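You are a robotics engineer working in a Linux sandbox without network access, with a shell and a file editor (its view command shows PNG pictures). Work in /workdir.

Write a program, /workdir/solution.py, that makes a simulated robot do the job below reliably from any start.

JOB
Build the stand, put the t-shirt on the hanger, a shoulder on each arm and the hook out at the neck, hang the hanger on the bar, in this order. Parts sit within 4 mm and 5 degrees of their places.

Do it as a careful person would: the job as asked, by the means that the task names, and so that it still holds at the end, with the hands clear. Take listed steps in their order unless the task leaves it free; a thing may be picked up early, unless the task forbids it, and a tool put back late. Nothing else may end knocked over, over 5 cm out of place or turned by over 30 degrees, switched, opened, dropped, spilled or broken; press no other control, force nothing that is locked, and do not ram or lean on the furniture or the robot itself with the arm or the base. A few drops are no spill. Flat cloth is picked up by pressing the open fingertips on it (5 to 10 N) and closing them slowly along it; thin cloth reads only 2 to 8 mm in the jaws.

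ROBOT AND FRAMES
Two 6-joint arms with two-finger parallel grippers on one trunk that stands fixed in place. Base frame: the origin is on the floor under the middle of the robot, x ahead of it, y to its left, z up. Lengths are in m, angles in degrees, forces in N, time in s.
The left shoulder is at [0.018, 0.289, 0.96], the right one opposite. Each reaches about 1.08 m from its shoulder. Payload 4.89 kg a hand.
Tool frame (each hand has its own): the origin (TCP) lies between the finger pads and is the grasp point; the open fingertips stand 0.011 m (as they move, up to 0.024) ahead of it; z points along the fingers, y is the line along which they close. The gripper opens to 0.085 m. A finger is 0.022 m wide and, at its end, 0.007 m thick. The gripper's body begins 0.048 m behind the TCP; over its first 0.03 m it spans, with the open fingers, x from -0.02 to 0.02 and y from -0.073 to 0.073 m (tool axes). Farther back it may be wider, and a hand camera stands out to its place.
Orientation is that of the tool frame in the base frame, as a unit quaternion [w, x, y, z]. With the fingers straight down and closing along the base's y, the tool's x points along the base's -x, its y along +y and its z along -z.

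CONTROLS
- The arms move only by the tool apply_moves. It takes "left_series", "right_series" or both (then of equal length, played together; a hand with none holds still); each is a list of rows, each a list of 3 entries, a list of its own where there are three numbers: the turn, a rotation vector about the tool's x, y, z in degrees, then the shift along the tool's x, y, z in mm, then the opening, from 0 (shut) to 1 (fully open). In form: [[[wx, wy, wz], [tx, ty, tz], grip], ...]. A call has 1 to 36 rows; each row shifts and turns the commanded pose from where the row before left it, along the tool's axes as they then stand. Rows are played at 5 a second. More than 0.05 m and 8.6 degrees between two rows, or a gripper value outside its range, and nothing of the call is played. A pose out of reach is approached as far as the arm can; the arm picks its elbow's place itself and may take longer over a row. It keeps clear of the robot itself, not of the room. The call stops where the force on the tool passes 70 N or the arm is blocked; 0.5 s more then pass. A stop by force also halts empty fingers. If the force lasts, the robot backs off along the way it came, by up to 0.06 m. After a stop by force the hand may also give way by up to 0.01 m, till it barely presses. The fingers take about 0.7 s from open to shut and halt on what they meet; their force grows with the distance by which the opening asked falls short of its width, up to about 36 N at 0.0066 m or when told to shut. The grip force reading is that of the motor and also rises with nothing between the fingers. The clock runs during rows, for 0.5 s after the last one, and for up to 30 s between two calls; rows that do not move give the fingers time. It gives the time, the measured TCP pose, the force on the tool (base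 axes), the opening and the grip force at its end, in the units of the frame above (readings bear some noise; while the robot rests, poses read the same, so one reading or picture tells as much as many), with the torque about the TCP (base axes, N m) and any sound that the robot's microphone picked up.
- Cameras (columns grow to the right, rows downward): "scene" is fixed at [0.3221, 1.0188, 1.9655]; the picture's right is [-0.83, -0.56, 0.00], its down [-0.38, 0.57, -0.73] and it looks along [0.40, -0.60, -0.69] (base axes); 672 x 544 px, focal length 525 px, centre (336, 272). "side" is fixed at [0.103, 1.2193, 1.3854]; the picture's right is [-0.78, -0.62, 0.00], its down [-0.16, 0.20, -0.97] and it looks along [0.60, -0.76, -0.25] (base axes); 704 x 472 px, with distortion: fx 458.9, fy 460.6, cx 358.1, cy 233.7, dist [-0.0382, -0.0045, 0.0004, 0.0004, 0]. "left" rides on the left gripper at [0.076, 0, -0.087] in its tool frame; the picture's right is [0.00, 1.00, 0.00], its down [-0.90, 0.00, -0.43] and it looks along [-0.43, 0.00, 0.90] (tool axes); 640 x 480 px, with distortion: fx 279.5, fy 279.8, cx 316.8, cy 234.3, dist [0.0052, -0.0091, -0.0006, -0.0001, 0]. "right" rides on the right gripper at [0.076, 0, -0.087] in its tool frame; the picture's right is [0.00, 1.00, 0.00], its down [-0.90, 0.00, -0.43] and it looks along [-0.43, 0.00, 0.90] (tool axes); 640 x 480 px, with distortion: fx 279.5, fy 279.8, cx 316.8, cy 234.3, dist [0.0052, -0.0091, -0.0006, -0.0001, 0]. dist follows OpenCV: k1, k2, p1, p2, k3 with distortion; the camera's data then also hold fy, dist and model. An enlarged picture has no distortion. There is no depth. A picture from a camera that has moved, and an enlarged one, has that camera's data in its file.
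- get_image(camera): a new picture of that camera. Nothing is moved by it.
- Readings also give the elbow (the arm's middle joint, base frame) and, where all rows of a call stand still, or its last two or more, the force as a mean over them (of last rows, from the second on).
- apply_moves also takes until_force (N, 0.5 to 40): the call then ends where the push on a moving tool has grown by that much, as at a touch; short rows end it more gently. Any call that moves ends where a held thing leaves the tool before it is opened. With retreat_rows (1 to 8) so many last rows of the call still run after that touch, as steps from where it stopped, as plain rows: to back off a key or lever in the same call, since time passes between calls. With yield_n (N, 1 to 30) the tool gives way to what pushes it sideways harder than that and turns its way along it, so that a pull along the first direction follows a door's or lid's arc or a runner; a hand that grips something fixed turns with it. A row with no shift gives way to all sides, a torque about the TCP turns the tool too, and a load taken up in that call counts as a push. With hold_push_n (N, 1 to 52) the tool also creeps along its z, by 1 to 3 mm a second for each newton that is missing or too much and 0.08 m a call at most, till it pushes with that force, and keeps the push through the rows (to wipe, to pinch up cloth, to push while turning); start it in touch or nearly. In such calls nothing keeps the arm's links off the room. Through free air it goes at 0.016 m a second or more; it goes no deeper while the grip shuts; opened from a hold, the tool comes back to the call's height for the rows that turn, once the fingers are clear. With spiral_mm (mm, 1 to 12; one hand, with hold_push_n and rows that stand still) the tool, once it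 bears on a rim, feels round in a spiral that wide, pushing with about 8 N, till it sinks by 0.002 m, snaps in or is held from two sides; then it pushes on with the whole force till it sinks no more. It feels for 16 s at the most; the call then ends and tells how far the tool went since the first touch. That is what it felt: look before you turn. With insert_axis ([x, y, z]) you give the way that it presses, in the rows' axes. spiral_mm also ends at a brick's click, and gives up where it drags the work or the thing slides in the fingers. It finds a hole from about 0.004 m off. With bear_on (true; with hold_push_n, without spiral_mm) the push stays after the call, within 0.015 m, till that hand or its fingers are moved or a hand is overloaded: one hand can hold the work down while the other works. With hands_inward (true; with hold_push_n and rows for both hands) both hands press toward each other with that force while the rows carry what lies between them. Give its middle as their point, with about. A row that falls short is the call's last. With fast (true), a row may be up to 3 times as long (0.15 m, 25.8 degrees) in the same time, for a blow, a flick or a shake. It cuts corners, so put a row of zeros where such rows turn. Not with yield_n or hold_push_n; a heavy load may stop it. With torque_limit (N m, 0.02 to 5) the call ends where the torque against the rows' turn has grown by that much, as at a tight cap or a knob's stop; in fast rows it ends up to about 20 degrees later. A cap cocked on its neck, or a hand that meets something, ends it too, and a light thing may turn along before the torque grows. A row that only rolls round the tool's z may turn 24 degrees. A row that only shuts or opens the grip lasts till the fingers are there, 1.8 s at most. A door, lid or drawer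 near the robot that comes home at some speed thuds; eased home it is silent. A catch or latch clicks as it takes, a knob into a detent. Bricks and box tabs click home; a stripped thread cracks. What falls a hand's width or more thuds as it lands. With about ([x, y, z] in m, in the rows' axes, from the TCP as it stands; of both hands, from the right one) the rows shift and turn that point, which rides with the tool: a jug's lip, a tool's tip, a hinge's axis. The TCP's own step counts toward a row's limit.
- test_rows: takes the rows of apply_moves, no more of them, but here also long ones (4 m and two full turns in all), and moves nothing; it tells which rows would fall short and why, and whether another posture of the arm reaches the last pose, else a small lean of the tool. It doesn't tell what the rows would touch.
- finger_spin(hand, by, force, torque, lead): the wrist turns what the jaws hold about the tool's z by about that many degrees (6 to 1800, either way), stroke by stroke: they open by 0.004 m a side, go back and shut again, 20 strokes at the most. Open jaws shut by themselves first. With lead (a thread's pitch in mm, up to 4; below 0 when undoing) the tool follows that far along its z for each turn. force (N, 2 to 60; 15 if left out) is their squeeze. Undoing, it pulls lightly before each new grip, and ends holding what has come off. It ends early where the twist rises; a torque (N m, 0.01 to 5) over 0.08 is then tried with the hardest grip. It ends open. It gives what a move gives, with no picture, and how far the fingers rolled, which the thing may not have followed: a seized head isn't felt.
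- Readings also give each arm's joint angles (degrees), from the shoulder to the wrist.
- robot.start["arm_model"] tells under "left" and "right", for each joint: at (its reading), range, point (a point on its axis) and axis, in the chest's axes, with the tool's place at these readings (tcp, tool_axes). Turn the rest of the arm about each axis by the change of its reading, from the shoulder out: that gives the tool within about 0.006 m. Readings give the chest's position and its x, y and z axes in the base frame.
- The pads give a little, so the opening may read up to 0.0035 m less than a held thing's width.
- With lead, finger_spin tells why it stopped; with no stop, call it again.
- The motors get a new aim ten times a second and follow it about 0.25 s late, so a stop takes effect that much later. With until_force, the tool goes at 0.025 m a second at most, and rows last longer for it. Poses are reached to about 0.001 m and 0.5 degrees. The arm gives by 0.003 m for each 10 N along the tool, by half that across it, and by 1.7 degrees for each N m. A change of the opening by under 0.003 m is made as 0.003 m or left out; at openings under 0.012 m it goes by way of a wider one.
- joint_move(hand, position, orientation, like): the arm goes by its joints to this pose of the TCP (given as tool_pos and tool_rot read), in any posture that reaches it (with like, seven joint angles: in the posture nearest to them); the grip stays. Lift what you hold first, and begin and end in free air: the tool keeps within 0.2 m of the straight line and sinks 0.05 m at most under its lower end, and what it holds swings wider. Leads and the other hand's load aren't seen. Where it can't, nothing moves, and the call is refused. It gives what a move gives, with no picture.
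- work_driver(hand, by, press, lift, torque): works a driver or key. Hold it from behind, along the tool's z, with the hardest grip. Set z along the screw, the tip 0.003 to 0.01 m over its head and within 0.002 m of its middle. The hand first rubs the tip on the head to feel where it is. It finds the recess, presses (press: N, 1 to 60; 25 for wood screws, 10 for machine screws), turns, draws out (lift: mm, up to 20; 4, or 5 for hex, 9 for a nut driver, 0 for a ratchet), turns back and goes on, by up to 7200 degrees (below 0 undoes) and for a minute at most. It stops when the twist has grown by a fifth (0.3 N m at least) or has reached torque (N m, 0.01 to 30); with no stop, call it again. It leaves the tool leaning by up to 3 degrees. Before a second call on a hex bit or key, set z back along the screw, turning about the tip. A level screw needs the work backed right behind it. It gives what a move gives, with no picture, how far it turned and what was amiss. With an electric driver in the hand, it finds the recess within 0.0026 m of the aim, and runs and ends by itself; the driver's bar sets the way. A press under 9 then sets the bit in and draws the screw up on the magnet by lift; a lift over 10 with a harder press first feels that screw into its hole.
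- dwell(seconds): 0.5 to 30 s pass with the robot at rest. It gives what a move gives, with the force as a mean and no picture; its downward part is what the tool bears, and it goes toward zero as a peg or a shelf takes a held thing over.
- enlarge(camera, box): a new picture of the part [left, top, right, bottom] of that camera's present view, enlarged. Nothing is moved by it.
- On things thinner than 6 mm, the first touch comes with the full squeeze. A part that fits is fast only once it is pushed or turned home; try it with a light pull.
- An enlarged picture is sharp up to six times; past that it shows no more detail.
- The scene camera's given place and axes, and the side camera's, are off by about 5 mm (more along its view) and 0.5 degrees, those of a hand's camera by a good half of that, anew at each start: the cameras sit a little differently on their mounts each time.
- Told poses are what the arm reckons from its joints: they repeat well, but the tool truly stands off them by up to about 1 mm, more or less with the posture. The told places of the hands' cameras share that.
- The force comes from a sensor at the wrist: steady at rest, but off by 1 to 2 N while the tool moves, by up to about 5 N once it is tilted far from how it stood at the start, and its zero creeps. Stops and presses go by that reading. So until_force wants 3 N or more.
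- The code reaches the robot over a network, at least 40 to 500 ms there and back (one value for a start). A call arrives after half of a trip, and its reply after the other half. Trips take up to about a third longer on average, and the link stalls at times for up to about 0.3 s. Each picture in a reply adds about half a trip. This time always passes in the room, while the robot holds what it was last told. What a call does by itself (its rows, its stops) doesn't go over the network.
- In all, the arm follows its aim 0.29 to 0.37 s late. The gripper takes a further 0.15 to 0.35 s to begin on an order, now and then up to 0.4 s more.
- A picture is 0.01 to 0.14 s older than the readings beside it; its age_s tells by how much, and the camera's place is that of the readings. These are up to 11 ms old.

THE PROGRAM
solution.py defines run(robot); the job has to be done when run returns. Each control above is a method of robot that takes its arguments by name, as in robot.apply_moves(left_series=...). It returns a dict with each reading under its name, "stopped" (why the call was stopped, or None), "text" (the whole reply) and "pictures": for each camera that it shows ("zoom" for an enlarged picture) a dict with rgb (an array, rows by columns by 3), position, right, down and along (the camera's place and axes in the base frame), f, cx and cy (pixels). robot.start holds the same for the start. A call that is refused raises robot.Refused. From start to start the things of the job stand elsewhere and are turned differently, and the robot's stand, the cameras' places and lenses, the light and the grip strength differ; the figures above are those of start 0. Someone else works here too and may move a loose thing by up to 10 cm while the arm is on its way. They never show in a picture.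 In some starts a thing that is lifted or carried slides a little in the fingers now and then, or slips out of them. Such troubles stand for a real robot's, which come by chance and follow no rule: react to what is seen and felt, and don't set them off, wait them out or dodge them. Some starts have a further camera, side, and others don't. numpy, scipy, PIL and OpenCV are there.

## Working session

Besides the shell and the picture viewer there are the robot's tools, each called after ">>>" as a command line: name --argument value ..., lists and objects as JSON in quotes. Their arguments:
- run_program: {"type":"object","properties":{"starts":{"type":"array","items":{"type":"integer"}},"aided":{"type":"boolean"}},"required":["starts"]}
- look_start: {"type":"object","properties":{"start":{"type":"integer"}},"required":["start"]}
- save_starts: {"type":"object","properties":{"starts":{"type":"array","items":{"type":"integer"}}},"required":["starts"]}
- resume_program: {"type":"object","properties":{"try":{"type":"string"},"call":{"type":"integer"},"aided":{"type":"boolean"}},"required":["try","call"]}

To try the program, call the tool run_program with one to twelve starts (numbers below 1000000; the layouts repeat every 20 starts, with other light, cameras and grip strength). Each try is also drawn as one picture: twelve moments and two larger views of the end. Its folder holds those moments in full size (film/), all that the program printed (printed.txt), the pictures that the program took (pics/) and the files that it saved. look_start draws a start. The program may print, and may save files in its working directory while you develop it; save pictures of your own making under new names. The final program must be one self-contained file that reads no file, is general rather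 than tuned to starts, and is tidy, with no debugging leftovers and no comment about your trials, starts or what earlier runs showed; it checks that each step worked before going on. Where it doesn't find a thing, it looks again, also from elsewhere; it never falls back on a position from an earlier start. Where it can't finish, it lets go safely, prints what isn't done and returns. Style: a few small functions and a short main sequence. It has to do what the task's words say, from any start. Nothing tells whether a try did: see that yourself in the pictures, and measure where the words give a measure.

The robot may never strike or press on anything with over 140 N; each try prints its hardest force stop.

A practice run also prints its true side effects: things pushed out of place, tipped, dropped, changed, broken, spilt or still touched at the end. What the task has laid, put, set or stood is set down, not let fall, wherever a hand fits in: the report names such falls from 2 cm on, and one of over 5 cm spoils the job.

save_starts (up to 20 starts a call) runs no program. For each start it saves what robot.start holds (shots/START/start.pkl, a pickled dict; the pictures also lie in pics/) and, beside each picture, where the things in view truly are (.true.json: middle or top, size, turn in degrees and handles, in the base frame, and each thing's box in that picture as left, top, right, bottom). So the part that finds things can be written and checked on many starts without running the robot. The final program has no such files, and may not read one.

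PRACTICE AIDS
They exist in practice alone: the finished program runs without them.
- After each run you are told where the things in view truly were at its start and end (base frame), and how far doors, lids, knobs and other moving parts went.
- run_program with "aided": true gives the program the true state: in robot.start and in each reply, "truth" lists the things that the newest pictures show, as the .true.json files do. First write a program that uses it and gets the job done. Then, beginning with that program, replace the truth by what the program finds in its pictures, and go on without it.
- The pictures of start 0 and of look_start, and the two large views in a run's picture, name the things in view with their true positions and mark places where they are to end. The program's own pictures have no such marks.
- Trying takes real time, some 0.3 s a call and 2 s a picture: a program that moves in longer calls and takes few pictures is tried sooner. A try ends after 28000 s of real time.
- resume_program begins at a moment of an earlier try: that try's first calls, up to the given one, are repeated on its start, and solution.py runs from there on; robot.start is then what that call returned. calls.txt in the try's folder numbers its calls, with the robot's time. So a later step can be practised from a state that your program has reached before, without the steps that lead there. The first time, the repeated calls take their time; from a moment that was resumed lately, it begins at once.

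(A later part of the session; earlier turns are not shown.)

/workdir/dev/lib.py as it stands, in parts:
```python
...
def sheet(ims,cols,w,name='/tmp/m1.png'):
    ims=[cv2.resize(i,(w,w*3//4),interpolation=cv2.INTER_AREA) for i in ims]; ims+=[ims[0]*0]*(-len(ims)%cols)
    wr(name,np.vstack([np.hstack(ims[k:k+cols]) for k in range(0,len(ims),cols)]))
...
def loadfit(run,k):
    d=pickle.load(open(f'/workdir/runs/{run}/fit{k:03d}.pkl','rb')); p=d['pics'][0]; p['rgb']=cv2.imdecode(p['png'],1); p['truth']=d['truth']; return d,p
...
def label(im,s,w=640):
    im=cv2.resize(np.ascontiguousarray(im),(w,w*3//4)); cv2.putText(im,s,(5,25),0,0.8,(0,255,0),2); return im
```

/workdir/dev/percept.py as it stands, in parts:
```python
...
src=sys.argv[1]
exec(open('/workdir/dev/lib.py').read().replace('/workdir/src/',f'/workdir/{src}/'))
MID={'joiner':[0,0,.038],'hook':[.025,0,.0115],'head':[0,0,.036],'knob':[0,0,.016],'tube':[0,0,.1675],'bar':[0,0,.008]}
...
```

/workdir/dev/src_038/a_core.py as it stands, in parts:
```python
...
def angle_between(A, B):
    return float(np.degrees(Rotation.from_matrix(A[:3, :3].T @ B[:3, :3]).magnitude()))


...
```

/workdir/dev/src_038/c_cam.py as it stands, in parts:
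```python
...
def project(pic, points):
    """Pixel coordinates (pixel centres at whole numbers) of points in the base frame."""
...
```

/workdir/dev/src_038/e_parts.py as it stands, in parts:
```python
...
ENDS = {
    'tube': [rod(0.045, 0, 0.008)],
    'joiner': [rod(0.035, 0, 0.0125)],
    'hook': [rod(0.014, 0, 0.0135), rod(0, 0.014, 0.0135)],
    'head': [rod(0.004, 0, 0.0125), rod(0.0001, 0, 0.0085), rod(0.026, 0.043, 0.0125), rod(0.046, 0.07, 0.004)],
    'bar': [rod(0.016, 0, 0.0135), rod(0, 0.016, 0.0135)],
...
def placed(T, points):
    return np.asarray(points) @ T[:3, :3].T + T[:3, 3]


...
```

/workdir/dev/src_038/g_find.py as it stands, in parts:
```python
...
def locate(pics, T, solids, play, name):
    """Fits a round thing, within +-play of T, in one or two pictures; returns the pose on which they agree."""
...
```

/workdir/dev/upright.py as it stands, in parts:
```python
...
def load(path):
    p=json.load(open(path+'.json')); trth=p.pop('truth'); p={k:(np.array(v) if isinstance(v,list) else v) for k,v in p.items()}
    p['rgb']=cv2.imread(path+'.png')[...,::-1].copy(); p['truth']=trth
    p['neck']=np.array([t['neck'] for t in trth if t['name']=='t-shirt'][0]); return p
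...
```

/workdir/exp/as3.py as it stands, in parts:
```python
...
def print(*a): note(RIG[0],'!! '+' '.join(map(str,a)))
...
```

View /tmp/m1.png

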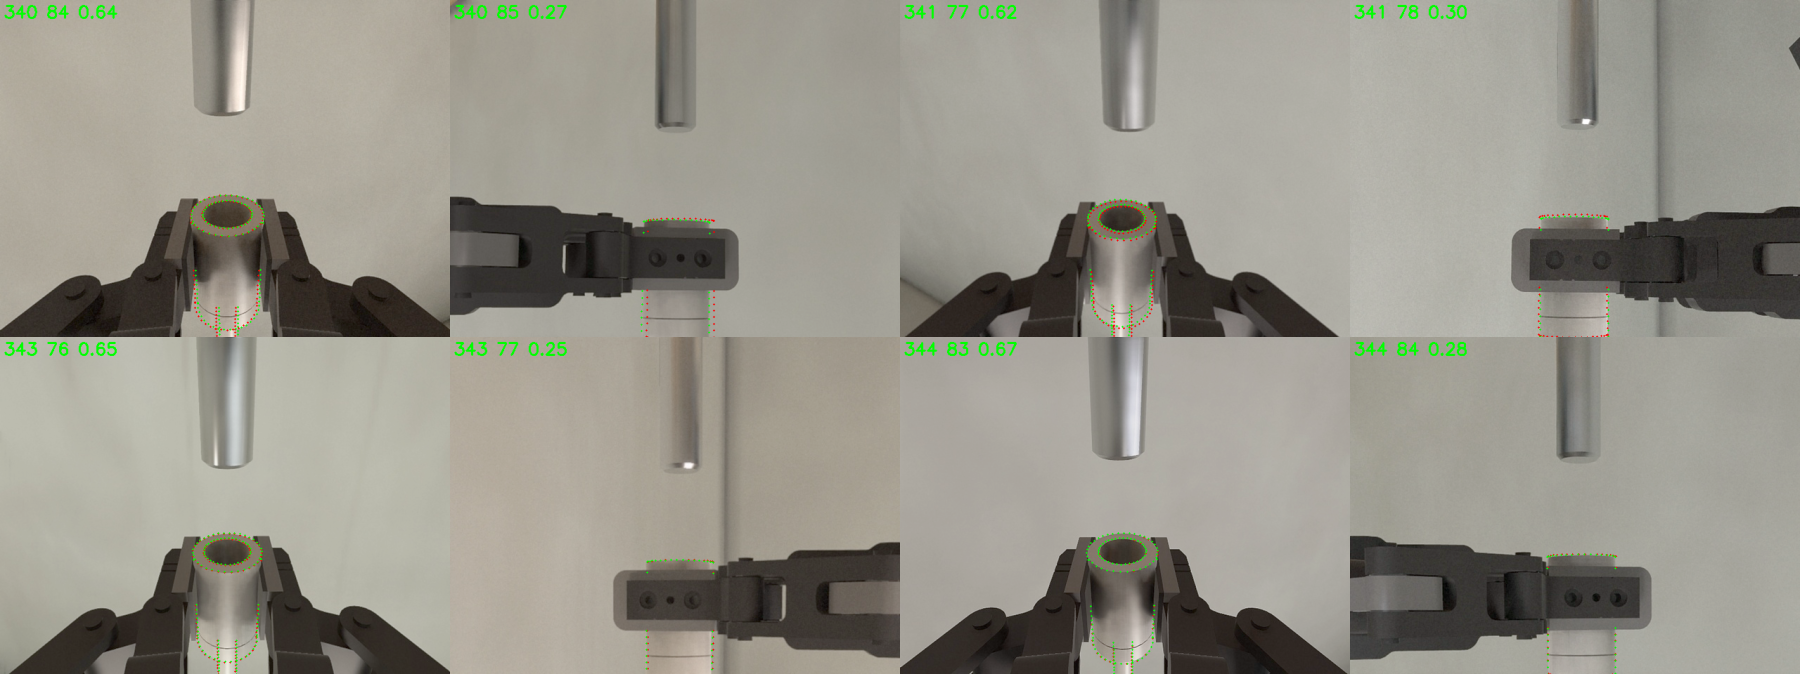

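```bash
cd /workdir && cat > /tmp/hd2.py <<'E'
exec(open('dev/lib.py').read())
V={'now':ENDS['head'],'nopin':ENDS['head'][:3],'old':ENDS['head'][:2]}
for run in sorted(glob.glob('runs/038_*')):
  run=run[5:]; last=None
  for path in sorted(glob.glob(f'runs/{run}/fit*.pkl')):
    k=int(path[-7:-4]); d=pickle.load(open(path,'rb')); s=d['solids']
    if len(s)==4 and s[0][2]==0.0125 and len(d['shifts'])==3 and abs(np.linalg.norm(d['shifts'][0])-0.014)<1e-6:
        d,p=loadfit(run,k); d2,p2=loadfit(run,k+1); out=[]
        _ef=edge_fit
        for n,sol in V.items():
            sc=[]
            def edge_fit(*a,**kw):
                r=_ef(*a,**kw); sc.append(r[0]); return max(r[0],0.5),r[1]
            R=locate([p,p2],d['T'],sol,[0.014,0.014,0.012],'h')
            out.append(f"{n} {sc[-1]:.2f} [{','.join(f'{x*1000:.1f}' for x in (R-d['T'])[:3,3])}] {angle_between(R,d['T']):.1f}")
        edge_fit=_ef
        top=project(p2,placed(d['T'],0.072*Z))
        print(run[-3:],k,' | '.join(out),top.round(0),p2['along'][2].round(2))
E
python3 /tmp/hd2.py
```

```text
340 73 now 0.53 [-1.2,-0.6,-0.4] 0.6 | nopin 0.70 [-1.1,-0.6,-0.3] 0.9 | old 0.73 [-1.2,-0.8,-0.2] 0.0 [-31. 232.] -0.14
340 82 now 0.27 [-0.9,0.6,1.8] 0.8 | nopin 0.49 [-0.9,0.7,1.7] 0.6 | old 0.84 [-1.0,0.7,1.7] 0.4 [324. 587.] -0.13
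340 90 now 0.28 [-1.0,0.4,1.6] 0.2 | nopin 0.50 [-0.9,0.3,1.5] 0.3 | old 0.84 [-0.8,0.2,1.9] 0.9 [332. 585.] -0.13
340 98 now 0.27 [-0.9,0.6,1.7] 0.2 | nopin 0.48 [-0.7,0.6,1.6] 0.5 | old 0.83 [-0.6,0.5,1.7] 0.5 [327. 587.] -0.13
340 106 now 0.28 [0.2,0.2,1.6] 0.9 | nopin 0.49 [0.3,0.1,1.5] 0.9 | old 0.88 [0.0,0.1,1.5] 1.5 [325. 591.] 0.1
340 114 now 0.27 [0.9,-0.2,1.9] 1.1 | nopin 0.47 [0.8,-0.2,1.9] 1.1 | old 0.78 [0.8,-0.1,1.9] 1.2 [326. 591.] -0.13
340 122 now 0.27 [-0.1,-0.2,1.9] 0.6 | nopin 0.48 [-0.2,-0.0,2.0] 0.6 | old 0.80 [-0.1,-0.1,2.0] 1.0 [327. 588.] -0.13
341 75 now 0.30 [-0.2,-1.1,1.0] 0.5 | nopin 0.52 [-0.2,-1.1,1.0] 0.5 | old 0.80 [3.8,-3.6,4.9] 0.8 [318. 589.] -0.13
341 83 now 0.26 [-0.5,-0.9,1.1] 0.8 | nopin 0.47 [-0.5,-1.0,0.9] 0.4 | old 0.79 [-0.4,-0.6,3.4] 1.0 [320. 596.] -0.13
341 91 now 0.29 [-0.1,-1.2,0.7] 0.5 | nopin 0.50 [-0.6,-0.7,0.5] 0.5 | old 0.72 [-2.0,0.0,2.7] 0.5 [318. 590.] -0.14
341 99 now 0.28 [1.3,0.2,1.8] 1.6 | nopin 0.48 [0.6,0.5,1.8] 0.7 | old 0.73 [1.5,0.2,1.8] 1.2 [315. 588.] -0.13
341 107 now 0.28 [0.8,-0.2,1.5] 0.8 | nopin 0.51 [0.7,-0.2,1.6] 0.7 | old 0.78 [0.8,-0.3,1.6] 0.7 [322. 594.] -0.13
341 115 now 0.27 [1.1,0.5,1.5] 0.9 | nopin 0.49 [1.3,0.6,1.5] 1.0 | old 0.74 [-0.3,1.4,2.2] 1.2 [314. 592.] -0.13
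342 73 now 0.53 [-1.3,1.2,1.1] 0.4 | nopin 0.74 [-0.9,1.1,1.1] 0.2 | old 0.78 [5.5,-1.8,7.1] 1.1 [ 71. 493.] -0.14
342 81 now 0.56 [-0.5,0.2,0.5] 0.6 | nopin 0.65 [-0.6,0.5,0.5] 0.3 | old 0.76 [-0.4,0.4,0.6] 1.0 [552. 492.] 0.03
343 74 now 0.25 [-0.5,0.4,-0.5] 0.3 | nopin 0.45 [-0.5,-0.0,-0.6] 0.7 | old 0.83 [7.2,-2.0,6.2] 1.6 [324. 589.] 0.09
343 82 now 0.27 [0.5,-0.2,-0.0] 0.2 | nopin 0.47 [0.3,-0.4,-0.0] 0.7 | old 0.78 [0.3,-0.4,-0.0] 0.6 [327. 589.] 0.09
343 90 now 0.27 [-0.2,0.2,-1.0] 0.2 | nopin 0.46 [-0.4,-0.0,-1.0] 0.7 | old 0.72 [-0.3,0.0,-1.0] 1.3 [323. 591.] 0.09
343 98 now 0.27 [0.1,-0.3,1.1] 0.3 | nopin 0.47 [0.1,-0.3,1.1] 0.2 | old 0.81 [2.5,-0.7,3.2] 1.1 [323. 591.] 0.09
343 106 now 0.26 [0.3,-0.4,1.0] 0.2 | nopin 0.44 [0.3,-0.5,1.0] 0.0 | old 0.78 [1.0,-0.2,4.9] 0.6 [328. 593.] 0.09
343 114 now 0.26 [0.0,-0.3,1.2] 0.1 | nopin 0.45 [0.2,-0.3,1.1] 0.0 | old 0.71 [2.0,-0.7,3.0] 1.0 [328. 590.] 0.1
344 73 now 0.57 [1.4,-0.1,2.1] 0.6 | nopin 0.79 [1.4,-0.1,2.1] 0.8 | old 0.75 [0.9,0.3,3.2] 1.1 [-34. 244.] -0.14
344 81 now 0.29 [-0.3,0.7,-0.0] 0.2 | nopin 0.51 [-0.3,0.7,-0.1] 0.2 | old 0.81 [-0.2,0.8,0.1] 0.3 [328. 589.] 0.09
344 89 now 0.60 [0.4,0.1,0.2] 0.4 | nopin 0.72 [0.3,0.1,0.2] 0.4 | old 0.81 [-0.3,-0.1,-0.0] 0.3 [575. 492.] -0.14
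345 81 now 0.58 [-0.6,-0.0,0.3] 0.6 | nopin 0.73 [-0.7,0.0,0.2] 1.0 | old 0.79 [-0.9,-0.1,1.6] 1.6 [ 77. 487.] -0.13
345 89 now 0.59 [0.2,-0.7,1.1] 0.2 | nopin 0.69 [0.4,-0.8,1.0] 0.6 | old 0.81 [-0.3,-1.0,1.1] 1.5 [557. 477.] 0.03
346 74 now 0.63 [0.2,0.0,0.4] 0.5 | nopin 0.72 [0.2,0.1,0.1] 0.5 | old 0.73 [-0.0,0.0,-0.1] 1.1 [ 79. 474.] -0.13
346 82 now 0.50 [0.5,0.4,0.8] 0.4 | nopin 0.66 [0.6,0.3,0.8] 0.3 | old 0.81 [10.5,2.2,5.0] 1.7 [680. 246.] -0.14
348 73 now 0.63 [-0.2,0.6,0.1] 0.9 | nopin 0.75 [-1.0,0.9,-0.7] 0.9 | old 0.77 [-1.8,1.5,1.3] 0.5 [ 74. 480.] -0.13
348 81 now 0.54 [-1.5,0.8,0.4] 0.6 | nopin 0.68 [-1.5,0.8,0.4] 0.5 | old 0.74 [3.6,1.5,5.2] 1.2 [573. 487.] -0.13
349 75 now 0.63 [-0.7,-0.1,-1.6] 0.4 | nopin 0.72 [-1.0,-0.0,-1.6] 0.5 | old 0.76 [2.9,-1.2,1.6] 1.5 [ 83. 487.] -0.14
349 83 now 0.48 [-0.9,-0.1,1.5] 0.1 | nopin 0.69 [-0.5,-0.1,1.7] 0.2 | old 0.88 [8.8,2.9,8.8] 4.3 [681. 251.] -0.14
349 91 now 0.51 [0.4,-0.6,0.6] 0.2 | nopin 0.69 [0.4,-0.3,0.4] 0.4 | old 0.86 [0.3,-0.3,0.4] 0.3 [679. 251.] -0.14
350 73 now 0.56 [-1.1,0.3,0.3] 0.8 | nopin 0.78 [-0.9,0.5,0.2] 0.5 | old 0.81 [-3.2,1.2,-0.3] 0.8 [ 85. 502.] 0.03
350 81 now 0.51 [0.5,-0.1,0.7] 0.2 | nopin 0.65 [0.7,-0.2,0.6] 0.2 | old 0.78 [11.1,1.6,8.3] 4.6 [557. 495.] 0.03
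350 89 now 0.53 [0.8,-0.8,0.6] 0.4 | nopin 0.74 [0.6,-0.8,0.6] 0.9 | old 0.86 [0.7,-0.9,0.5] 0.6 [540. 500.] 0.03
351 81 now 0.57 [0.8,0.1,-0.2] 0.6 | nopin 0.72 [1.2,0.0,-0.3] 0.1 | old 0.79 [9.7,-1.4,6.4] 4.7 [ 93. 492.] -0.14
351 89 now 0.58 [-1.0,0.9,0.6] 0.1 | nopin 0.70 [-0.3,0.8,0.8] 0.8 | old 0.78 [-0.9,0.6,0.9] 1.4 [554. 486.] 0.03
```

```bash
cd /workdir && awk -F't=' '{split($2,a,"]"); if (a[1]>985) print}' runs/038_start342/log.txt | cut -c11-260; cat src/k_hanger.py
```

```text
t=986.2] neck az -71 [0.92 0.79 0.81] 
t=993.1] pinch_collar gaps 0.0024 0.002 neckR [None] -> True
t=1005.6] lay_down gaps 0.0508 0.002 neckR [None] 
t=1024.4] pick left hanger 1.00 err unseen gap 0.0077 #121:87 88
t=1024.4] fetch_hanger gaps 0.0077 0.002 neckR [None] tcp [-368,-38,-500] FL [ 0.61  0.3  -0.19] 
t=1038.7] square_grip gaps 0.0073 0.002 neckR [None] tcp [-404,7,-413] FL [-0.95  0.48 -0.18] 
t=1044.0] measure_hanger [0.0,-0.1,-0.0] [ 4.2  0.  -4.9] gaps 0.0073 0.002 neckR [None] tcp [-107,0,-207] FL [-1.05  1.04 -0.99] #123:87
t=1051.4]   lead 10/10 tension 26.9 gap 0.0024 
t=1056.2]    stop stopped in row 19 (left hand): the force on the tool passed its limit at 78 N (the readings are from after the [] 
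t=1057.7]    stop stopped in row 2 (left hand): the force on the tool passed its limit at 90 N (the readings are from after the  [] 
t=1059.1]    stop stopped in row 2 (left hand): the force on the tool passed its limit at 92 N (the readings are from after the  [] 
t=1059.1]   lead 10/11 tension 12.5 gap 0.0029 
t=1059.1] stretch gaps 0.0099 0.0029 neckR [None] tcp [217,33,-58] FL [-9.89  1.88  7.92] -> True
t=1059.1] thread gaps 0.0099 0.0029 neckR [None] tcp [217,33,-58] FL [-9.89  1.88  7.92] 
t=1061.2]    stop stopped in row 4 (left hand): the force on the tool passed its limit at 120 N (the readings are from after the [] 
t=1064.4]   lead 2/2 tension 0.8 gap 0.0015 
t=1067.9]   lead 3/3 tension 3.8 gap 0.0015 
t=1070.4]   lead 1/1 tension 0.6 gap 0.0015 
t=1073.5] lift_shirt gaps 0.0079 0.0167 neckR [None] tcp [130,64,-12] FL [-0.86 -0.28 -0.38] 
t=1089.3] pass_hanger gaps 0.0284 0.0048 neckR [None] tcp [-34,-2,42] FL [-0.33  1.73 -1.9 ] 
t=1094.8] measure_hook [1.7,3.3,-5.1] [0.  6.6 9.7] gaps 0.0851 0.0048 neckR [None] tcp [-41,1,43] FL [-1.31  3.51 -1.11] #124:46
t=1094.8] off 0.000 true None edge -0.200 
t=1094.8] centre_shirt gaps 0.0851 0.0048 neckR [None] tcp [-41,1,43] FL [-1.31  3.51 -1.11] 
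t=1099.4] rail off -0.8 yaw -0.2  #125:52
t=1110.4] steer gaps 0.0156 0.0048 neckR [None] tcp [-41,1,43] FL [-1.99  2.25 -1.37] 
t=1129.5] hang_up gaps 0.0352 0.0249 neckR [None] 
t=1133.5]   hook yaw -87.9 want -89.6 unseen #126:63
t=1140.3]   hook yaw 91.8 want 90.4 unseen #127:68
t=1145.0] rail off -1.8 yaw -0.3  #128:47
t=1153.2] true_up gaps 0.0851 0.0851 neckR [None] 
t=1153.2] !! the job is done 
t=1153.2] state  


# ---------------------------------------------------------------- putting the shirt on the hanger

HOOK_BACK = np.array([-0.022, 0, 0.042])
FIRST_ARM = [rod(a, b, 0.0025) for line in (np.linspace([-0.168, 0, -0.1215], [-0.03, 0, -0.1215], 3),
                                            np.linspace([-0.17, 0, -0.087], [-0.048, 0, -0.037], 3)) for a, b in zip(line, line[1:])]
STRETCH_GIVE = 0.0006  # how far the two hands together give for each N between them
BARE_WIRE = 0.052  # how much of each arm shows in the neck of a shirt that sits evenly


def stem_grip(lean=0):
    """The pads are a little wider than the stem is long, so they sit on it askew."""
    along = turn(X, -lean) @ -Y
    return frame(0 * Z, turn(Y, -5)) @ aim(0.001 * Z - 0.006 * along, along, Z)


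def fallen(hanger):
    return hanger.pose[2, 3] < HANGER_HEIGHT - 0.01


def stem_grips(rig, part):
    """(ease, pose, grip); the jaws may come down a little turned, and then turn the hanger to that pose."""
    room = Room(rig, 'left', gap=0.03, without=[part, 'shirt'])
    for lean, twist in product(range(0, 41, 2), (5, 2, 8, -1, 11, -4, 14)):
        P = part.pose @ frame(0 * Z, turn(Y, twist))
        T = above_table(P @ stem_grip(lean))
        G = np.linalg.inv(P) @ T
        q = joints_for('left', shifted(rig.hanger_rest @ G if fallen(part) else T, 0.09 * Z))
        yield min(3.5 * room.ease(T, shifted(T, 0.09 * Z)), 0 if q is None else (q[2] - 12) / 12), P, G


def find_hanger(rig, attempt):
    """Looks at the hanger from close by. It lies on its rest or, if it has slipped from the hand, on the table."""
    known = next((part for part in rig.loose if part.kind == 'hanger'), None)
    if not known:
        raise Failed('the hanger is not in sight')
    spot = placed(known.pose, [0.03 * attempt, 0, -0.04])
    pic = look_at(rig, 'left', spot, 0.6, from_above('left', spot, 0.36))
    levels = [HANGER_HEIGHT] + [TABLE + 0.003] * (rig.hanger_rest is not None)
    guesses = [known] + [part for z in levels for part in hangers(TopView([pic], [*spot[:2], z], (0.3, 0.36), 0.003))]
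    score, P = max((edge_fit(pic, guess.pose, SOLIDS['hanger'], [0.02 * X, 0.02 * Y], [6 * Z]) for guess in guesses), key=lambda fit: fit[0])
    rig.loose[rig.loose.index(known)] = part = Part('hanger', P)
    if score < 0.3:
        raise Failed('the hanger is not where it was seen')
    return part


def fetch_hanger(rig, attempt):
    """Takes the hanger by its stem in the left hand. Only on its rest do the fingers reach far enough round the stem."""
    part = find_hanger(rig, attempt)
    ease, *plan = easiest(stem_grips(rig, part))
    if not ease:
        raise Failed('the hanger is out of reach')
    clean = pick(rig, 'left', part, *plan)
    if rig.hanger_rest is None:
        rig.hanger_rest = plan[0]
    if not clean or fallen(part):
        put_hanger_back(rig)
        raise Failed('the left hand has no firm hold of the hanger')


def put_hanger_back(rig):
    T = holding(rig, 'left', rig.hanger_rest)
    travel(rig, 'left', shifted(T, 0.07 * Z))
    rig.go('left', T, step=0.005, options=dict(until_force=12))
    let_go(rig, 'left', 0.06 * Z)
    rig.loose.append(Part('hanger', rig.hanger_rest))


def square_grip(rig):
    """Leans the hook and the first arm's tip on the table, which turns the hanger till it stands square to the fingers."""
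    rig.held['left'] = Part('hanger', np.linalg.inv(stem_grip()))
    T = holding(rig, 'left', frame([bench(rig)[0, 3], 0.6, TABLE + 0.026], turn(Z, 135) @ turn(X, 90) @ turn(X + Z, 25)))
    travel(rig, 'left', shifted(T, 0.08 * Z))
    rig.go('left', [T, T, shifted(T, 0.04 * Z)], step=0.01)


def measure_hanger(rig):
    """Finds, from the side, how far the hanger is tipped in the left hand."""
    H = held_pose(rig, 'left')
    x, y, z = H[:3, :3].T
    score, H = edge_fit(rig.picture('right'), H, FIRST_ARM, [0.002 * y], [12 * x, 16 * z])
    if score > 0.5:
        rig.held['left'] = Part('hanger', np.linalg.inv(rig.pose('left')) @ H)


def holding(rig, hand, H):
    return H @ np.linalg.inv(rig.held[hand].pose)


def tension(rig):
    """How hard the collar pulls at the hanger."""
    return np.linalg.norm(rig.force('left')[:2])


def lead(rig, stances, **how):
    """Moves the hanger and the right hand through pairs of poses, and goes on after a stop if its force has passed.

    Returns how many of the pairs were reached."""
    corners = np.array([(held_pose(rig, 'left'), rig.pose('right'))] + stances)[..., :3, 3].reshape(-1, 6)
    reached, pinched = 0, has_cloth(rig, 'right')
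    for _ in range(3):
        hanger, right = zip(*stances[reached:])
        if not rig.move(left=[holding(rig, 'left', H) for H in hanger], right=list(right), **how):
            return len(stances)
        if not holds(rig, 'left'):
            raise Failed('the hanger slipped')
        away = np.linalg.norm(corners - np.r_[held_pose(rig, 'left')[:3, 3], rig.pose('right')[:3, 3]], axis=1)
        reached = np.argmin(away[:-1] + away[1:] - np.linalg.norm(np.diff(corners, axis=0), axis=1))
        if tension(rig) > 25 or pinched != has_cloth(rig, 'right'):
            break
    return reached


def level_hanger(rig, x, y, z, yaw):
    """The hanger lying level with its first tip at a point of the bench, pointing along `yaw`."""
    return bench(rig) @ frame([x, y, z], turn(Z, yaw + 180) @ turn(X, 90)) @ frame([0.184, 0, 0.104])


def raised_hanger(rig):
    return level_hanger(rig, 0.1, 0.27, 0.075, 76)


def stance(H, x, z, above, yaw, lean=52):
    """The hanger's pose, and the right hand's over its point (x, z), at `yaw` to the way in which the first arm points."""
    return H, tool(placed(H, [x, above, z]), yaw_of(-H[:3, 0]) + yaw, lean)


def thread_way(rig, y=0.047, z=0.044):
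    """The first arm enters the neck at (y, z) and goes on into the sleeve; the collar is drawn taut along the second."""
    T, H = collar_up(rig), raised_hanger(rig)
    return [(level_hanger(rig, -0.05, 0.12, 0.05, 60), T),
            (level_hanger(rig, -0.05, y - 0.012, z, 33), T),
            (level_hanger(rig, 0.015, y, z, 36), T),
            (level_hanger(rig, 0.036, 0.066, z + 0.002, 43), shifted(T, (z - 0.038) * Z)),
            (level_hanger(rig, 0.055, 0.09, 0.046, 50), shifted(T, [0.012, 0, 0.012])),
            stance(level_hanger(rig, 0.07, 0.16, 0.042, 65), -0.03, -0.13, 0.04, 28),
            stance(level_hanger(rig, 0.068, 0.26, 0.042, 78), 0.06, -0.125, 0.036, 18),
            stance(H, 0.11, -0.118, 0.033, 15), stance(H, 0.16, -0.118, 0.033, 8), stance(H, 0.162, -0.16, 0.027, -15)]


def stretch(rig, attempt):
    """Carries the taut collar round the end of the second arm, on a circle about the stem so that no finger touches the wire."""
    H, radius = raised_hanger(rig), 0.265 - 0.003 * attempt - STRETCH_GIVE * tension(rig)
    first = yaw_of((np.linalg.inv(H) @ rig.pose('right'))[::2, 3])
    way = [stance(H, *(radius - 0.003 * max(angle + 21, 0)) * heading(angle)[:2], 0.014 + 0.004 * attempt, -87.6 - angle)
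           for angle in np.linspace(min(first, -22), -11, 10)]
    return has_cloth(rig, 'right') and lead(rig, way + [stance(H, 0.17, -0.03, 0.02, -75)], step=0.018, swing=7) >= len(way) - 1


def thread(rig):
    """Gets both of the hanger's arms in through the neck; if they don't go in, draws it out again."""
    travel(rig, 'left', holding(rig, 'left', thread_way(rig)[0][0]))
    for way in (thread_way(rig), thread_way(rig, 0.051, 0.052), thread_way(rig, 0.043, 0.034)):
        measure_hanger(rig)
        reached = lead(rig, way, step=0.02)
        if reached == len(way) and tension(rig) > 7 and any(stretch(rig, attempt) for attempt in range(4)):
            return
        lead(rig, way[reached::-1], step=0.03)
        if not has_cloth(rig, 'right'):
            break
    raise Failed('the hanger does not go into the shirt')


def lift_shirt(rig):
    """Lifts the hanger with the collar held beside its stem, and dips the first arm so that the sleeve slides out along it."""
    H = raised_hanger(rig)
    beside = np.linalg.inv(H) @ stance(H, 0.06, -0.025, 0.028, -10, 63)[1]
    lifts = (H[:3, 3] + [-0.03, -0.07, 0.16], 75, 33), ([0.49, 0, 1.1], 85, 60), ([0.48, 0.02, 1.26], 88, 60), ([0.48, 0.03, 1.26], 88, 8)
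    poses = [H] + [frame(p, turn(Z, yaw + 180) @ turn(X, 90) @ turn(Z, dip)) for p, yaw, dip in lifts]
    stances = [stance(H, 0.14, -0.03, 0.03, -70)] + [(P, P @ beside) for P in poses]
    for way, step in ((stances[:2], 0.02), (stances[2:-1], 0.045), (stances[-1:], 0.045)):
        if rest := way[lead(rig, way, step=step):]:
            rig.jaws('right', 0.2, 1)
            if lead(rig, rest, step=step) < len(rest):
                raise Failed('the shirt is caught')
    rig.jaws('right', 0.2, 1)
    rig.go('right', rig.pose('right') @ frame(-0.08 * Z), step=0.03)


def pass_hanger(rig):
    """Passes the dressed hanger to the right hand, which takes the hook's back between its flat pads."""
    way = [held_pose(rig, 'left'), frame([0.52, 0.04, 1.3], turn(Z, -40) @ turn(X, 58)), frame([bench(rig)[0, 3], 0, 1.3], turn(Z, 20) @ turn(X, 50))]
    along = turn(Y, 20) @ X
    T = way[-1] @ aim(HOOK_BACK - 0.013 * along - 0.003 * Z, along, -Z)
    rig.move(step=0.048, swing=8.5, left=[holding(rig, 'left', H) for H in way],
             right=[tool([0.46, -0.22, 1.36], 70, 60), tool([0.48, -0.25, 1.33], 35, 65), shifted(T @ frame(-0.07 * Z), [0, -0.03, 0.02])])
    retry(rig, lambda rig, attempt: take_over(rig, 'right', T @ frame((0, 0.012, -0.012)[attempt] * Y)), 3)
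    back_off(rig, 'left', 0.1)


def measure_hook(rig):
    """Finds how the hanger has slid and turned in the right hand."""
    P = held_pose(rig, 'right') @ frame(HOOK_BACK)
    x, y, z = P[:3, :3].T
    hook = [(a - HOOK_BACK, b - HOOK_BACK, r) for a, b, r in SOLIDS['hanger'][-9:]]
    score, P = edge_fit(zoom_on(rig, 'left', placed(P, 0.02 * X), 0.14), P, hook, [0.005 * x, 0.006 * z], [12 * y, 15 * z])
    if score > 0.3:
        rig.held['right'] = Part('hanger', np.linalg.inv(rig.pose('right')) @ P @ frame(-HOOK_BACK))


def neck_offset(pic, H):
    """How far toward the second arm the neck sits, judged by the bare stretch of the first."""
    down, along = np.mgrid[-10:10, -88:89] / 500
    wire = np.interp(abs(along), *np.transpose(HANGER_ARM[:4])) - 0.04 * abs(along)
    covered = ndimage.binary_opening(cloth_on(pic, placed(H, np.stack([along, 0 * along, wire - down], -1)))[0], np.ones((7, 3)))
    if not (covered[:, :10].any() and covered[:, -10:].any()):
        raise Failed('the shirt does not sit on both arms of the hanger')
    return BARE_WIRE + along[0, covered[11] & (along[0] <= 0)].max(initial=-BARE_WIRE)


def sleeve_edge(pic, H):
    """How far out the cloth reaches just under the first arm."""
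    z, x = np.mgrid[-82:-68, -120:-40] / 500
    return x[0, np.argmax(np.r_[cloth_on(pic, placed(H, np.stack([x, 0 * x, z], -1)))[0].mean(0)[:-1], 1] > 0.6)]


def centre_shirt(rig):
    """Holds the hanger upright and draws the near sleeve out till the neck sits evenly round the hook."""
    H = frame([bench(rig)[0, 3], -0.17, 1.45], turn(Z, -5))
    view = sighting(H[:3, 3] - 0.06 * Z, 0.33, -65, 86, 0, 25)
    rig.move(right=holding(rig, 'right', H), left=view, step=0.048, swing=8.5, rest=2, grips={'left': 1})
    for pulls in range(5):
        measure_hook(rig)
        H, pic = held_pose(rig, 'right'), rig.picture('left')
        off = neck_offset(pic, H)
        if off < 0.018 or pulls == 4:
            break
        T = H @ tool([sleeve_edge(pic, H) + 0.02, 0, -0.152], -38, 88)
        rig.go('left', [shifted(T @ frame(-0.13 * Z), 0.06 * Y), T @ frame(-0.09 * Z), T], step=0.04)
        rig.jaws('left', 0, 1)
        way = [H @ tool([-0.21 - out, 0, z], -38, 88) for out, z in ((0, -0.15), (off, -0.12))]
        rig.go('left', way, step=0.005, options=dict(until_force=7))
        rig.jaws('left', 1, 1)
        rig.go('left', [shifted(rig.pose('left') @ frame(-0.06 * Z), 0.06 * Y), view], step=0.048)


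def insert_hanger(rig, attempt):
    for look in range(3):
        if all(part.kind != 'hanger' for part in rig.loose):
            survey(rig, 2 - look)
    retry(rig, open_neck, 3)
    try:
        retry(rig, fetch_hanger, 4)
        square_grip(rig)
        thread(rig)
    except Failed:
        if holds(rig, 'left'):
            put_hanger_back(rig)
        let_go(rig, 'right', [0, -0.08, 0.1])
        raise


def dress_hanger(rig):
    retry(rig, insert_hanger, 3)
    lift_shirt(rig)
    pass_hanger(rig)
    centre_shirt(rig)


# ---------------------------------------------------------------- hanging it up

def hanging_way(P):
    """The hanger's poses as its hook goes over a point of the bar."""
    return [P @ frame(0 * Z, turn(Y, -tilt)) @ frame(-np.array([x, 0, z])) for x, z, tilt in
            ((0.3, 0, 0), (0.06, 0.02, 10), (0.016, 0.023, 10), (0.005, 0.038, 10), (0.004, 0.052, 6), (-0.001, 0.0625, 0))]


def hang_up(rig):
    """Hooks the hanger over the bar, which the left hand steadies till the shirt hangs still."""
    B = retry(rig, lambda rig, attempt: hold_upright(rig, *measure_rail(rig)), 2)
    room = Room(rig, 'right', gap=0.03, load=NOTHING, without=['bar'])
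    spots = (B @ frame(-off * Y, turn(Z, yaw)) for off in np.arange(0, 0.11, 0.02) for yaw in (5, 15, 25))
    way = hanging_way(choose(spots, lambda P: room.ease(*(holding(rig, 'right', H) for H in hanging_way(P))), 'the bar is out of reach'))
    for poses, step in ((way[:2], 0.025), (way[2:], 0.008)):
        if rig.go('right', [holding(rig, 'right', H) for H in poses], step=step, swing=3, rest=2) or not holds(rig, 'right'):
            raise Failed('the hanger did not get to the bar')
    back_off(rig, 'right', 0.12)
    shirt = placed(way[-1], lattice((4, 0, 4), (0.05, 0, 0.05))[:, 0] - 0.32 * Z)
    rig.fixed['shirt'] = np.insert(shirt.reshape(-1, 3), 3, 0.05, axis=1)
    park(rig, 'right')
    back_off(rig, 'left')
    if cloth_on(rig.picture('scene'), shirt[:, -2:])[0].mean() < 0.3:
        raise Failed('the shirt is not seen under the bar')


# ---------------------------------------------------------------- the job

def lay_hanger_down(rig, hand):
    """Brings the hanger's lower wire to the table, with the hook as low as the hand can go."""
    room = Room(rig, hand, load=NOTHING, without=['shirt'])
    spots = (bench(rig) @ frame([0.04, 0, 0.012], turn(Z, yaw) @ turn(X, tilt)) @ frame(0.12 * Z) for tilt, yaw in product((75, 55, 40, 20), (80, 60)))
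    T = choose((holding(rig, hand, H) for H in spots), room.ease, 'no room to lay the hanger down')
    travel(rig, hand, shifted(T, [-0.06, 0, 0.4]))
    rig.go(hand, T, step=0.02)


def empty_hands(rig):
    """Lowers whatever the hands hold to the table and lets go of it."""
    for hand in sorted(HANDS, key=lambda hand: holds(rig, hand)):
        if holds(rig, hand):
            (lay_hanger_down if rig.held[hand].kind == 'hanger' else set_down)(rig, hand)
        back_off(rig, hand)
        park(rig, hand)


def run(robot):
    rig = Rig(robot)
    to_do = {'build the stand': build_stand, 'put the shirt on the hanger': dress_hanger, 'hang the hanger on the bar': hang_up,
             'set the loaded stand true': true_up}
    try:
        for name, step in list(to_do.items()):
            step(rig)
            del to_do[name]
        print('the job is done')
    except Failed as trouble:
        print(f'{trouble}; not done: {", ".join(to_do)}')
        with suppress(Failed):
            empty_hands(rig)
```

```bash
cd /workdir && ls runs/038_start342/*.png | tail -22; awk '$2>1040 && $2<1075' runs/038_start342/calls.txt | cut -c1-250; python3 - <<'E'
exec(open('dev/lib.py').read())
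ims=[]
for r in ('342','349'):
  for n in ('stretch_right','thread_far','lift_shirt_far'):
    f=sorted(glob.glob(f'runs/038_start{r}/*{n}.png'))[-1]
    ims.append(label((255*(cv2.imread(f)[...,::-1]/255.)**0.7).astype(np.uint8),r+n))
sheet(ims,3,600)
E
```

```text
runs/038_start342/0944_build_stand_scene.png
runs/038_start342/0944_true_up_scene.png
runs/038_start342/0949_heap0.png
runs/038_start342/0949_heap1.png
runs/038_start342/0972_neck.png
runs/038_start342/0974_neck.png
runs/038_start342/0976_neck.png
runs/038_start342/0982_neck.png
runs/038_start342/0984_neck.png
runs/038_start342/0986_neck.png
runs/038_start342/0993_pinch_collar_right.png
runs/038_start342/1006_lay_down_right.png
runs/038_start342/1059_stretch_right.png
runs/038_start342/1059_thread_far.png
runs/038_start342/1074_lift_shirt_far.png
runs/038_start342/1095_centre_shirt_far.png
runs/038_start342/1095_z.png
runs/038_start342/1130_hang_up_scene.png
runs/038_start342/1153_true_up_scene.png
runs/038_start342/film.png
396 1044.0 s apply_moves
397 1044.3 s get_image
398 1051.4 s apply_moves
399 1056.2 s apply_moves
400 1057.7 s apply_moves
401 1059.1 s apply_moves
402 1059.3 s get_image
403 1059.7 s enlarge
404 1061.2 s apply_moves
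405 1064.4 s apply_moves
406 1067.9 s apply_moves
407 1070.4 s apply_moves
408 1071.9 s apply_moves
409 1073.5 s apply_moves
410 1073.8 s enlarge
```

View /tmp/m1.png

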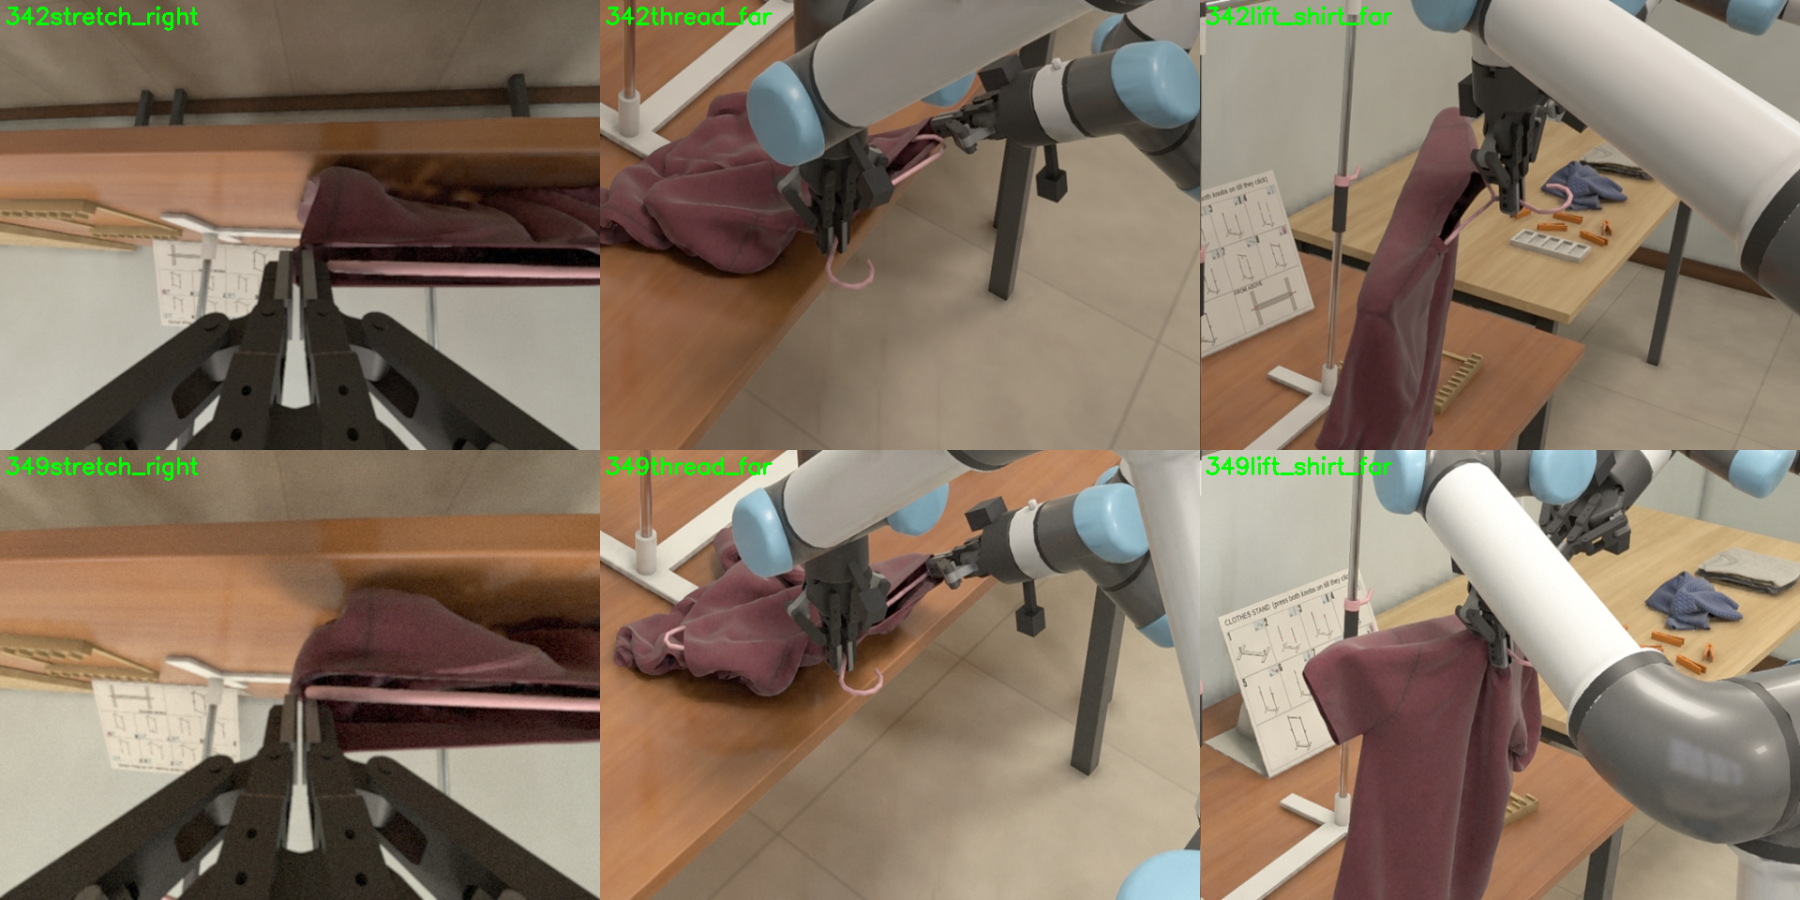

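```bash
cd /workdir && grep -h "passed its limit" runs/0[23]*/log.txt -H | sed -E 's/log.txt:\[[0-9:]* //; s/stop stopped in//; s/the force on the tool passed its limit//; s/\(the read.*//' | tail -40; grep -hE "lead (10|11|9|8)/(10|11)" runs/038*/log.txt runs/034*/log.txt | cut -c11-80 | paste - - 
```

```text
runs/022_start24/t=1041.9]     row 9 (left hand):  at 86 N 
runs/022_start24/t=1041.9] !! the left hand did not get there: stopped in row 9 (left hand):  at 86 N 
runs/024_start1/t=165.5]     row 10 (left hand):  at 95 N 
runs/024_start1/t=165.5] !! GAVE UP the collar does not follow: stopped in row 10 (left hand):  at 95 N 
runs/025_start24/t=904.4]     row 3 (left hand):  at 89 N 
runs/025_start24/t=904.4] !! the left hand did not get there: stopped in row 3 (left hand):  at 89 N 
runs/025_start24/t=907.0]     row 6 (left hand):  at 101 N 
runs/025_start24/t=907.0] !! the left hand did not get there: stopped in row 6 (left hand):  at 101 N 
runs/025_start24/t=908.4]     row 3 (left hand):  at 101 N 
runs/025_start24/t=908.4] !! the left hand did not get there: stopped in row 3 (left hand):  at 101 N 
runs/025_start24/t=909.7]     row 3 (left hand):  at 106 N 
runs/025_start24/t=909.7] !! the left hand did not get there: stopped in row 3 (left hand):  at 106 N 
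runs/025_start24/t=911.1]     row 3 (left hand):  at 87 N 
runs/025_start24/t=911.1] !! the left hand did not get there: stopped in row 3 (left hand):  at 87 N 
runs/025_start24/t=911.1] !! GAVE UP the left hand did not get there: stopped in row 3 (left hand):  at 87 N 
runs/025_start24/t=912.6]     row 4 (left hand):  at 108 N 
runs/026_start1/t=206.2]     row 7 (left hand):  at 70 N 
runs/026_start1/t=206.2] !! GAVE UP Failed('the collar does not follow: stopped in row 7 (left hand):  at 70 N 
runs/026_start11/t=51.6]     row 14 (right hand):  at 70 N 
runs/026_start16/t=220.6]     row 3 (left hand):  at 98 N 
runs/026_start16/t=220.6] !! GAVE UP Failed('the collar does not follow: stopped in row 3 (left hand):  at 98 N 
runs/026_start5/t=49.8]     row 12 (right hand):  at 138 N 
runs/026_start5/t=220.2]     row 2 (right hand):  at 86 N 
runs/026_start5/t=220.2] !! GAVE UP Failed('the collar does not follow: stopped in row 2 (right hand):  at 86 N 
runs/028_start103/t=202.2]     row 21 (left hand):  at 89 N 
runs/028_start103/t=202.2] !! the collar does not follow: stopped in row 21 (left hand):  at 89 N 
runs/028_start103/t=203.8]     row 4 (right hand):  at 104 N 
runs/028_start103/t=203.8] !! the left hand did not get there: stopped in row 4 (right hand):  at 104 N 
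runs/028_start105/t=55.5]     row 6 (right hand):  at 70 N 
runs/028_start113/t=199.0]     row 4 (left hand):  at 103 N 
runs/028_start113/t=199.0] !! the collar does not follow: stopped in row 4 (left hand):  at 103 N 
runs/029_start217/t=32.6]     row 1 (left hand):  at 520 N 
runs/038_start342/t=1056.2]     row 19 (left hand):  at 78 N 
runs/038_start342/t=1057.7]     row 2 (left hand):  at 90 N 
runs/038_start342/t=1059.1]     row 2 (left hand):  at 92 N 
runs/038_start342/t=1061.2]     row 4 (left hand):  at 120 N 
t=1051.4]   lead 10/10 tension 26.9 gap 0.0024 	t=1059.1]   lead 10/11 tension 12.5 gap 0.0029 
t=1151.6]   lead 10/10 tension 15.4 gap 0.0016 	t=1156.8]   lead 10/11 tension 0.6 gap 0.0 
t=1175.9]   lead 10/10 tension 21.2 gap 0.0019 	t=1180.9]   lead 11/11 tension 5.3 gap 0.0016 
t=1026.6]   lead 10/10 tension 23.0 gap 0.002 	t=1031.2]   lead 11/11 tension 2.8 gap 0.0016 
t=1062.3]   lead 10/10 tension 23.7 gap 0.0016 	t=1066.8]   lead 11/11 tension 48.6 gap 0.0016 
t=955.5]   lead 10/10 tension 22.4 gap 0.0024 	t=960.0]   lead 11/11 tension 3.2 gap 0.0016 
t=1146.0]   lead 10/10 tension 23.3 gap 0.002 	t=1150.6]   lead 11/11 tension 3.5 gap 0.0016 
t=1202.7]   lead 10/10 tension 19.8 gap 0.0021 	t=1207.3]   lead 11/11 tension 2.4 gap 0.0016 
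t=965.1]   lead 10/10 tension 19.9 gap 0.0017 	t=969.7]   lead 11/11 tension 3.7 gap 0.0017 
t=1051.9]   lead 10/10 tension 20.8 gap 0.0016 	t=1056.5]   lead 11/11 tension 4.5 gap 0.0016 
t=962.3]   lead 10/10 tension 20.3 gap 0.0019 	t=966.9]   lead 11/11 tension 3.8 gap 0.0016 
t=1213.7]   lead 10/10 tension 20.1 gap 0.002 	t=1218.3]   lead 11/11 tension 2.8 gap 0.0016 
t=1058.1]   lead 10/10 tension 19.1 gap 0.0019 	t=1062.7]   lead 11/11 tension 3.3 gap 0.0016 
t=1140.5]   lead 10/10 tension 19.4 gap 0.0019 	t=1145.2]   lead 11/11 tension 2.8 gap 0.0016 
t=1038.6]   lead 10/10 tension 20.0 gap 0.0021 	t=1043.3]   lead 11/11 tension 2.4 gap 0.0016 
```

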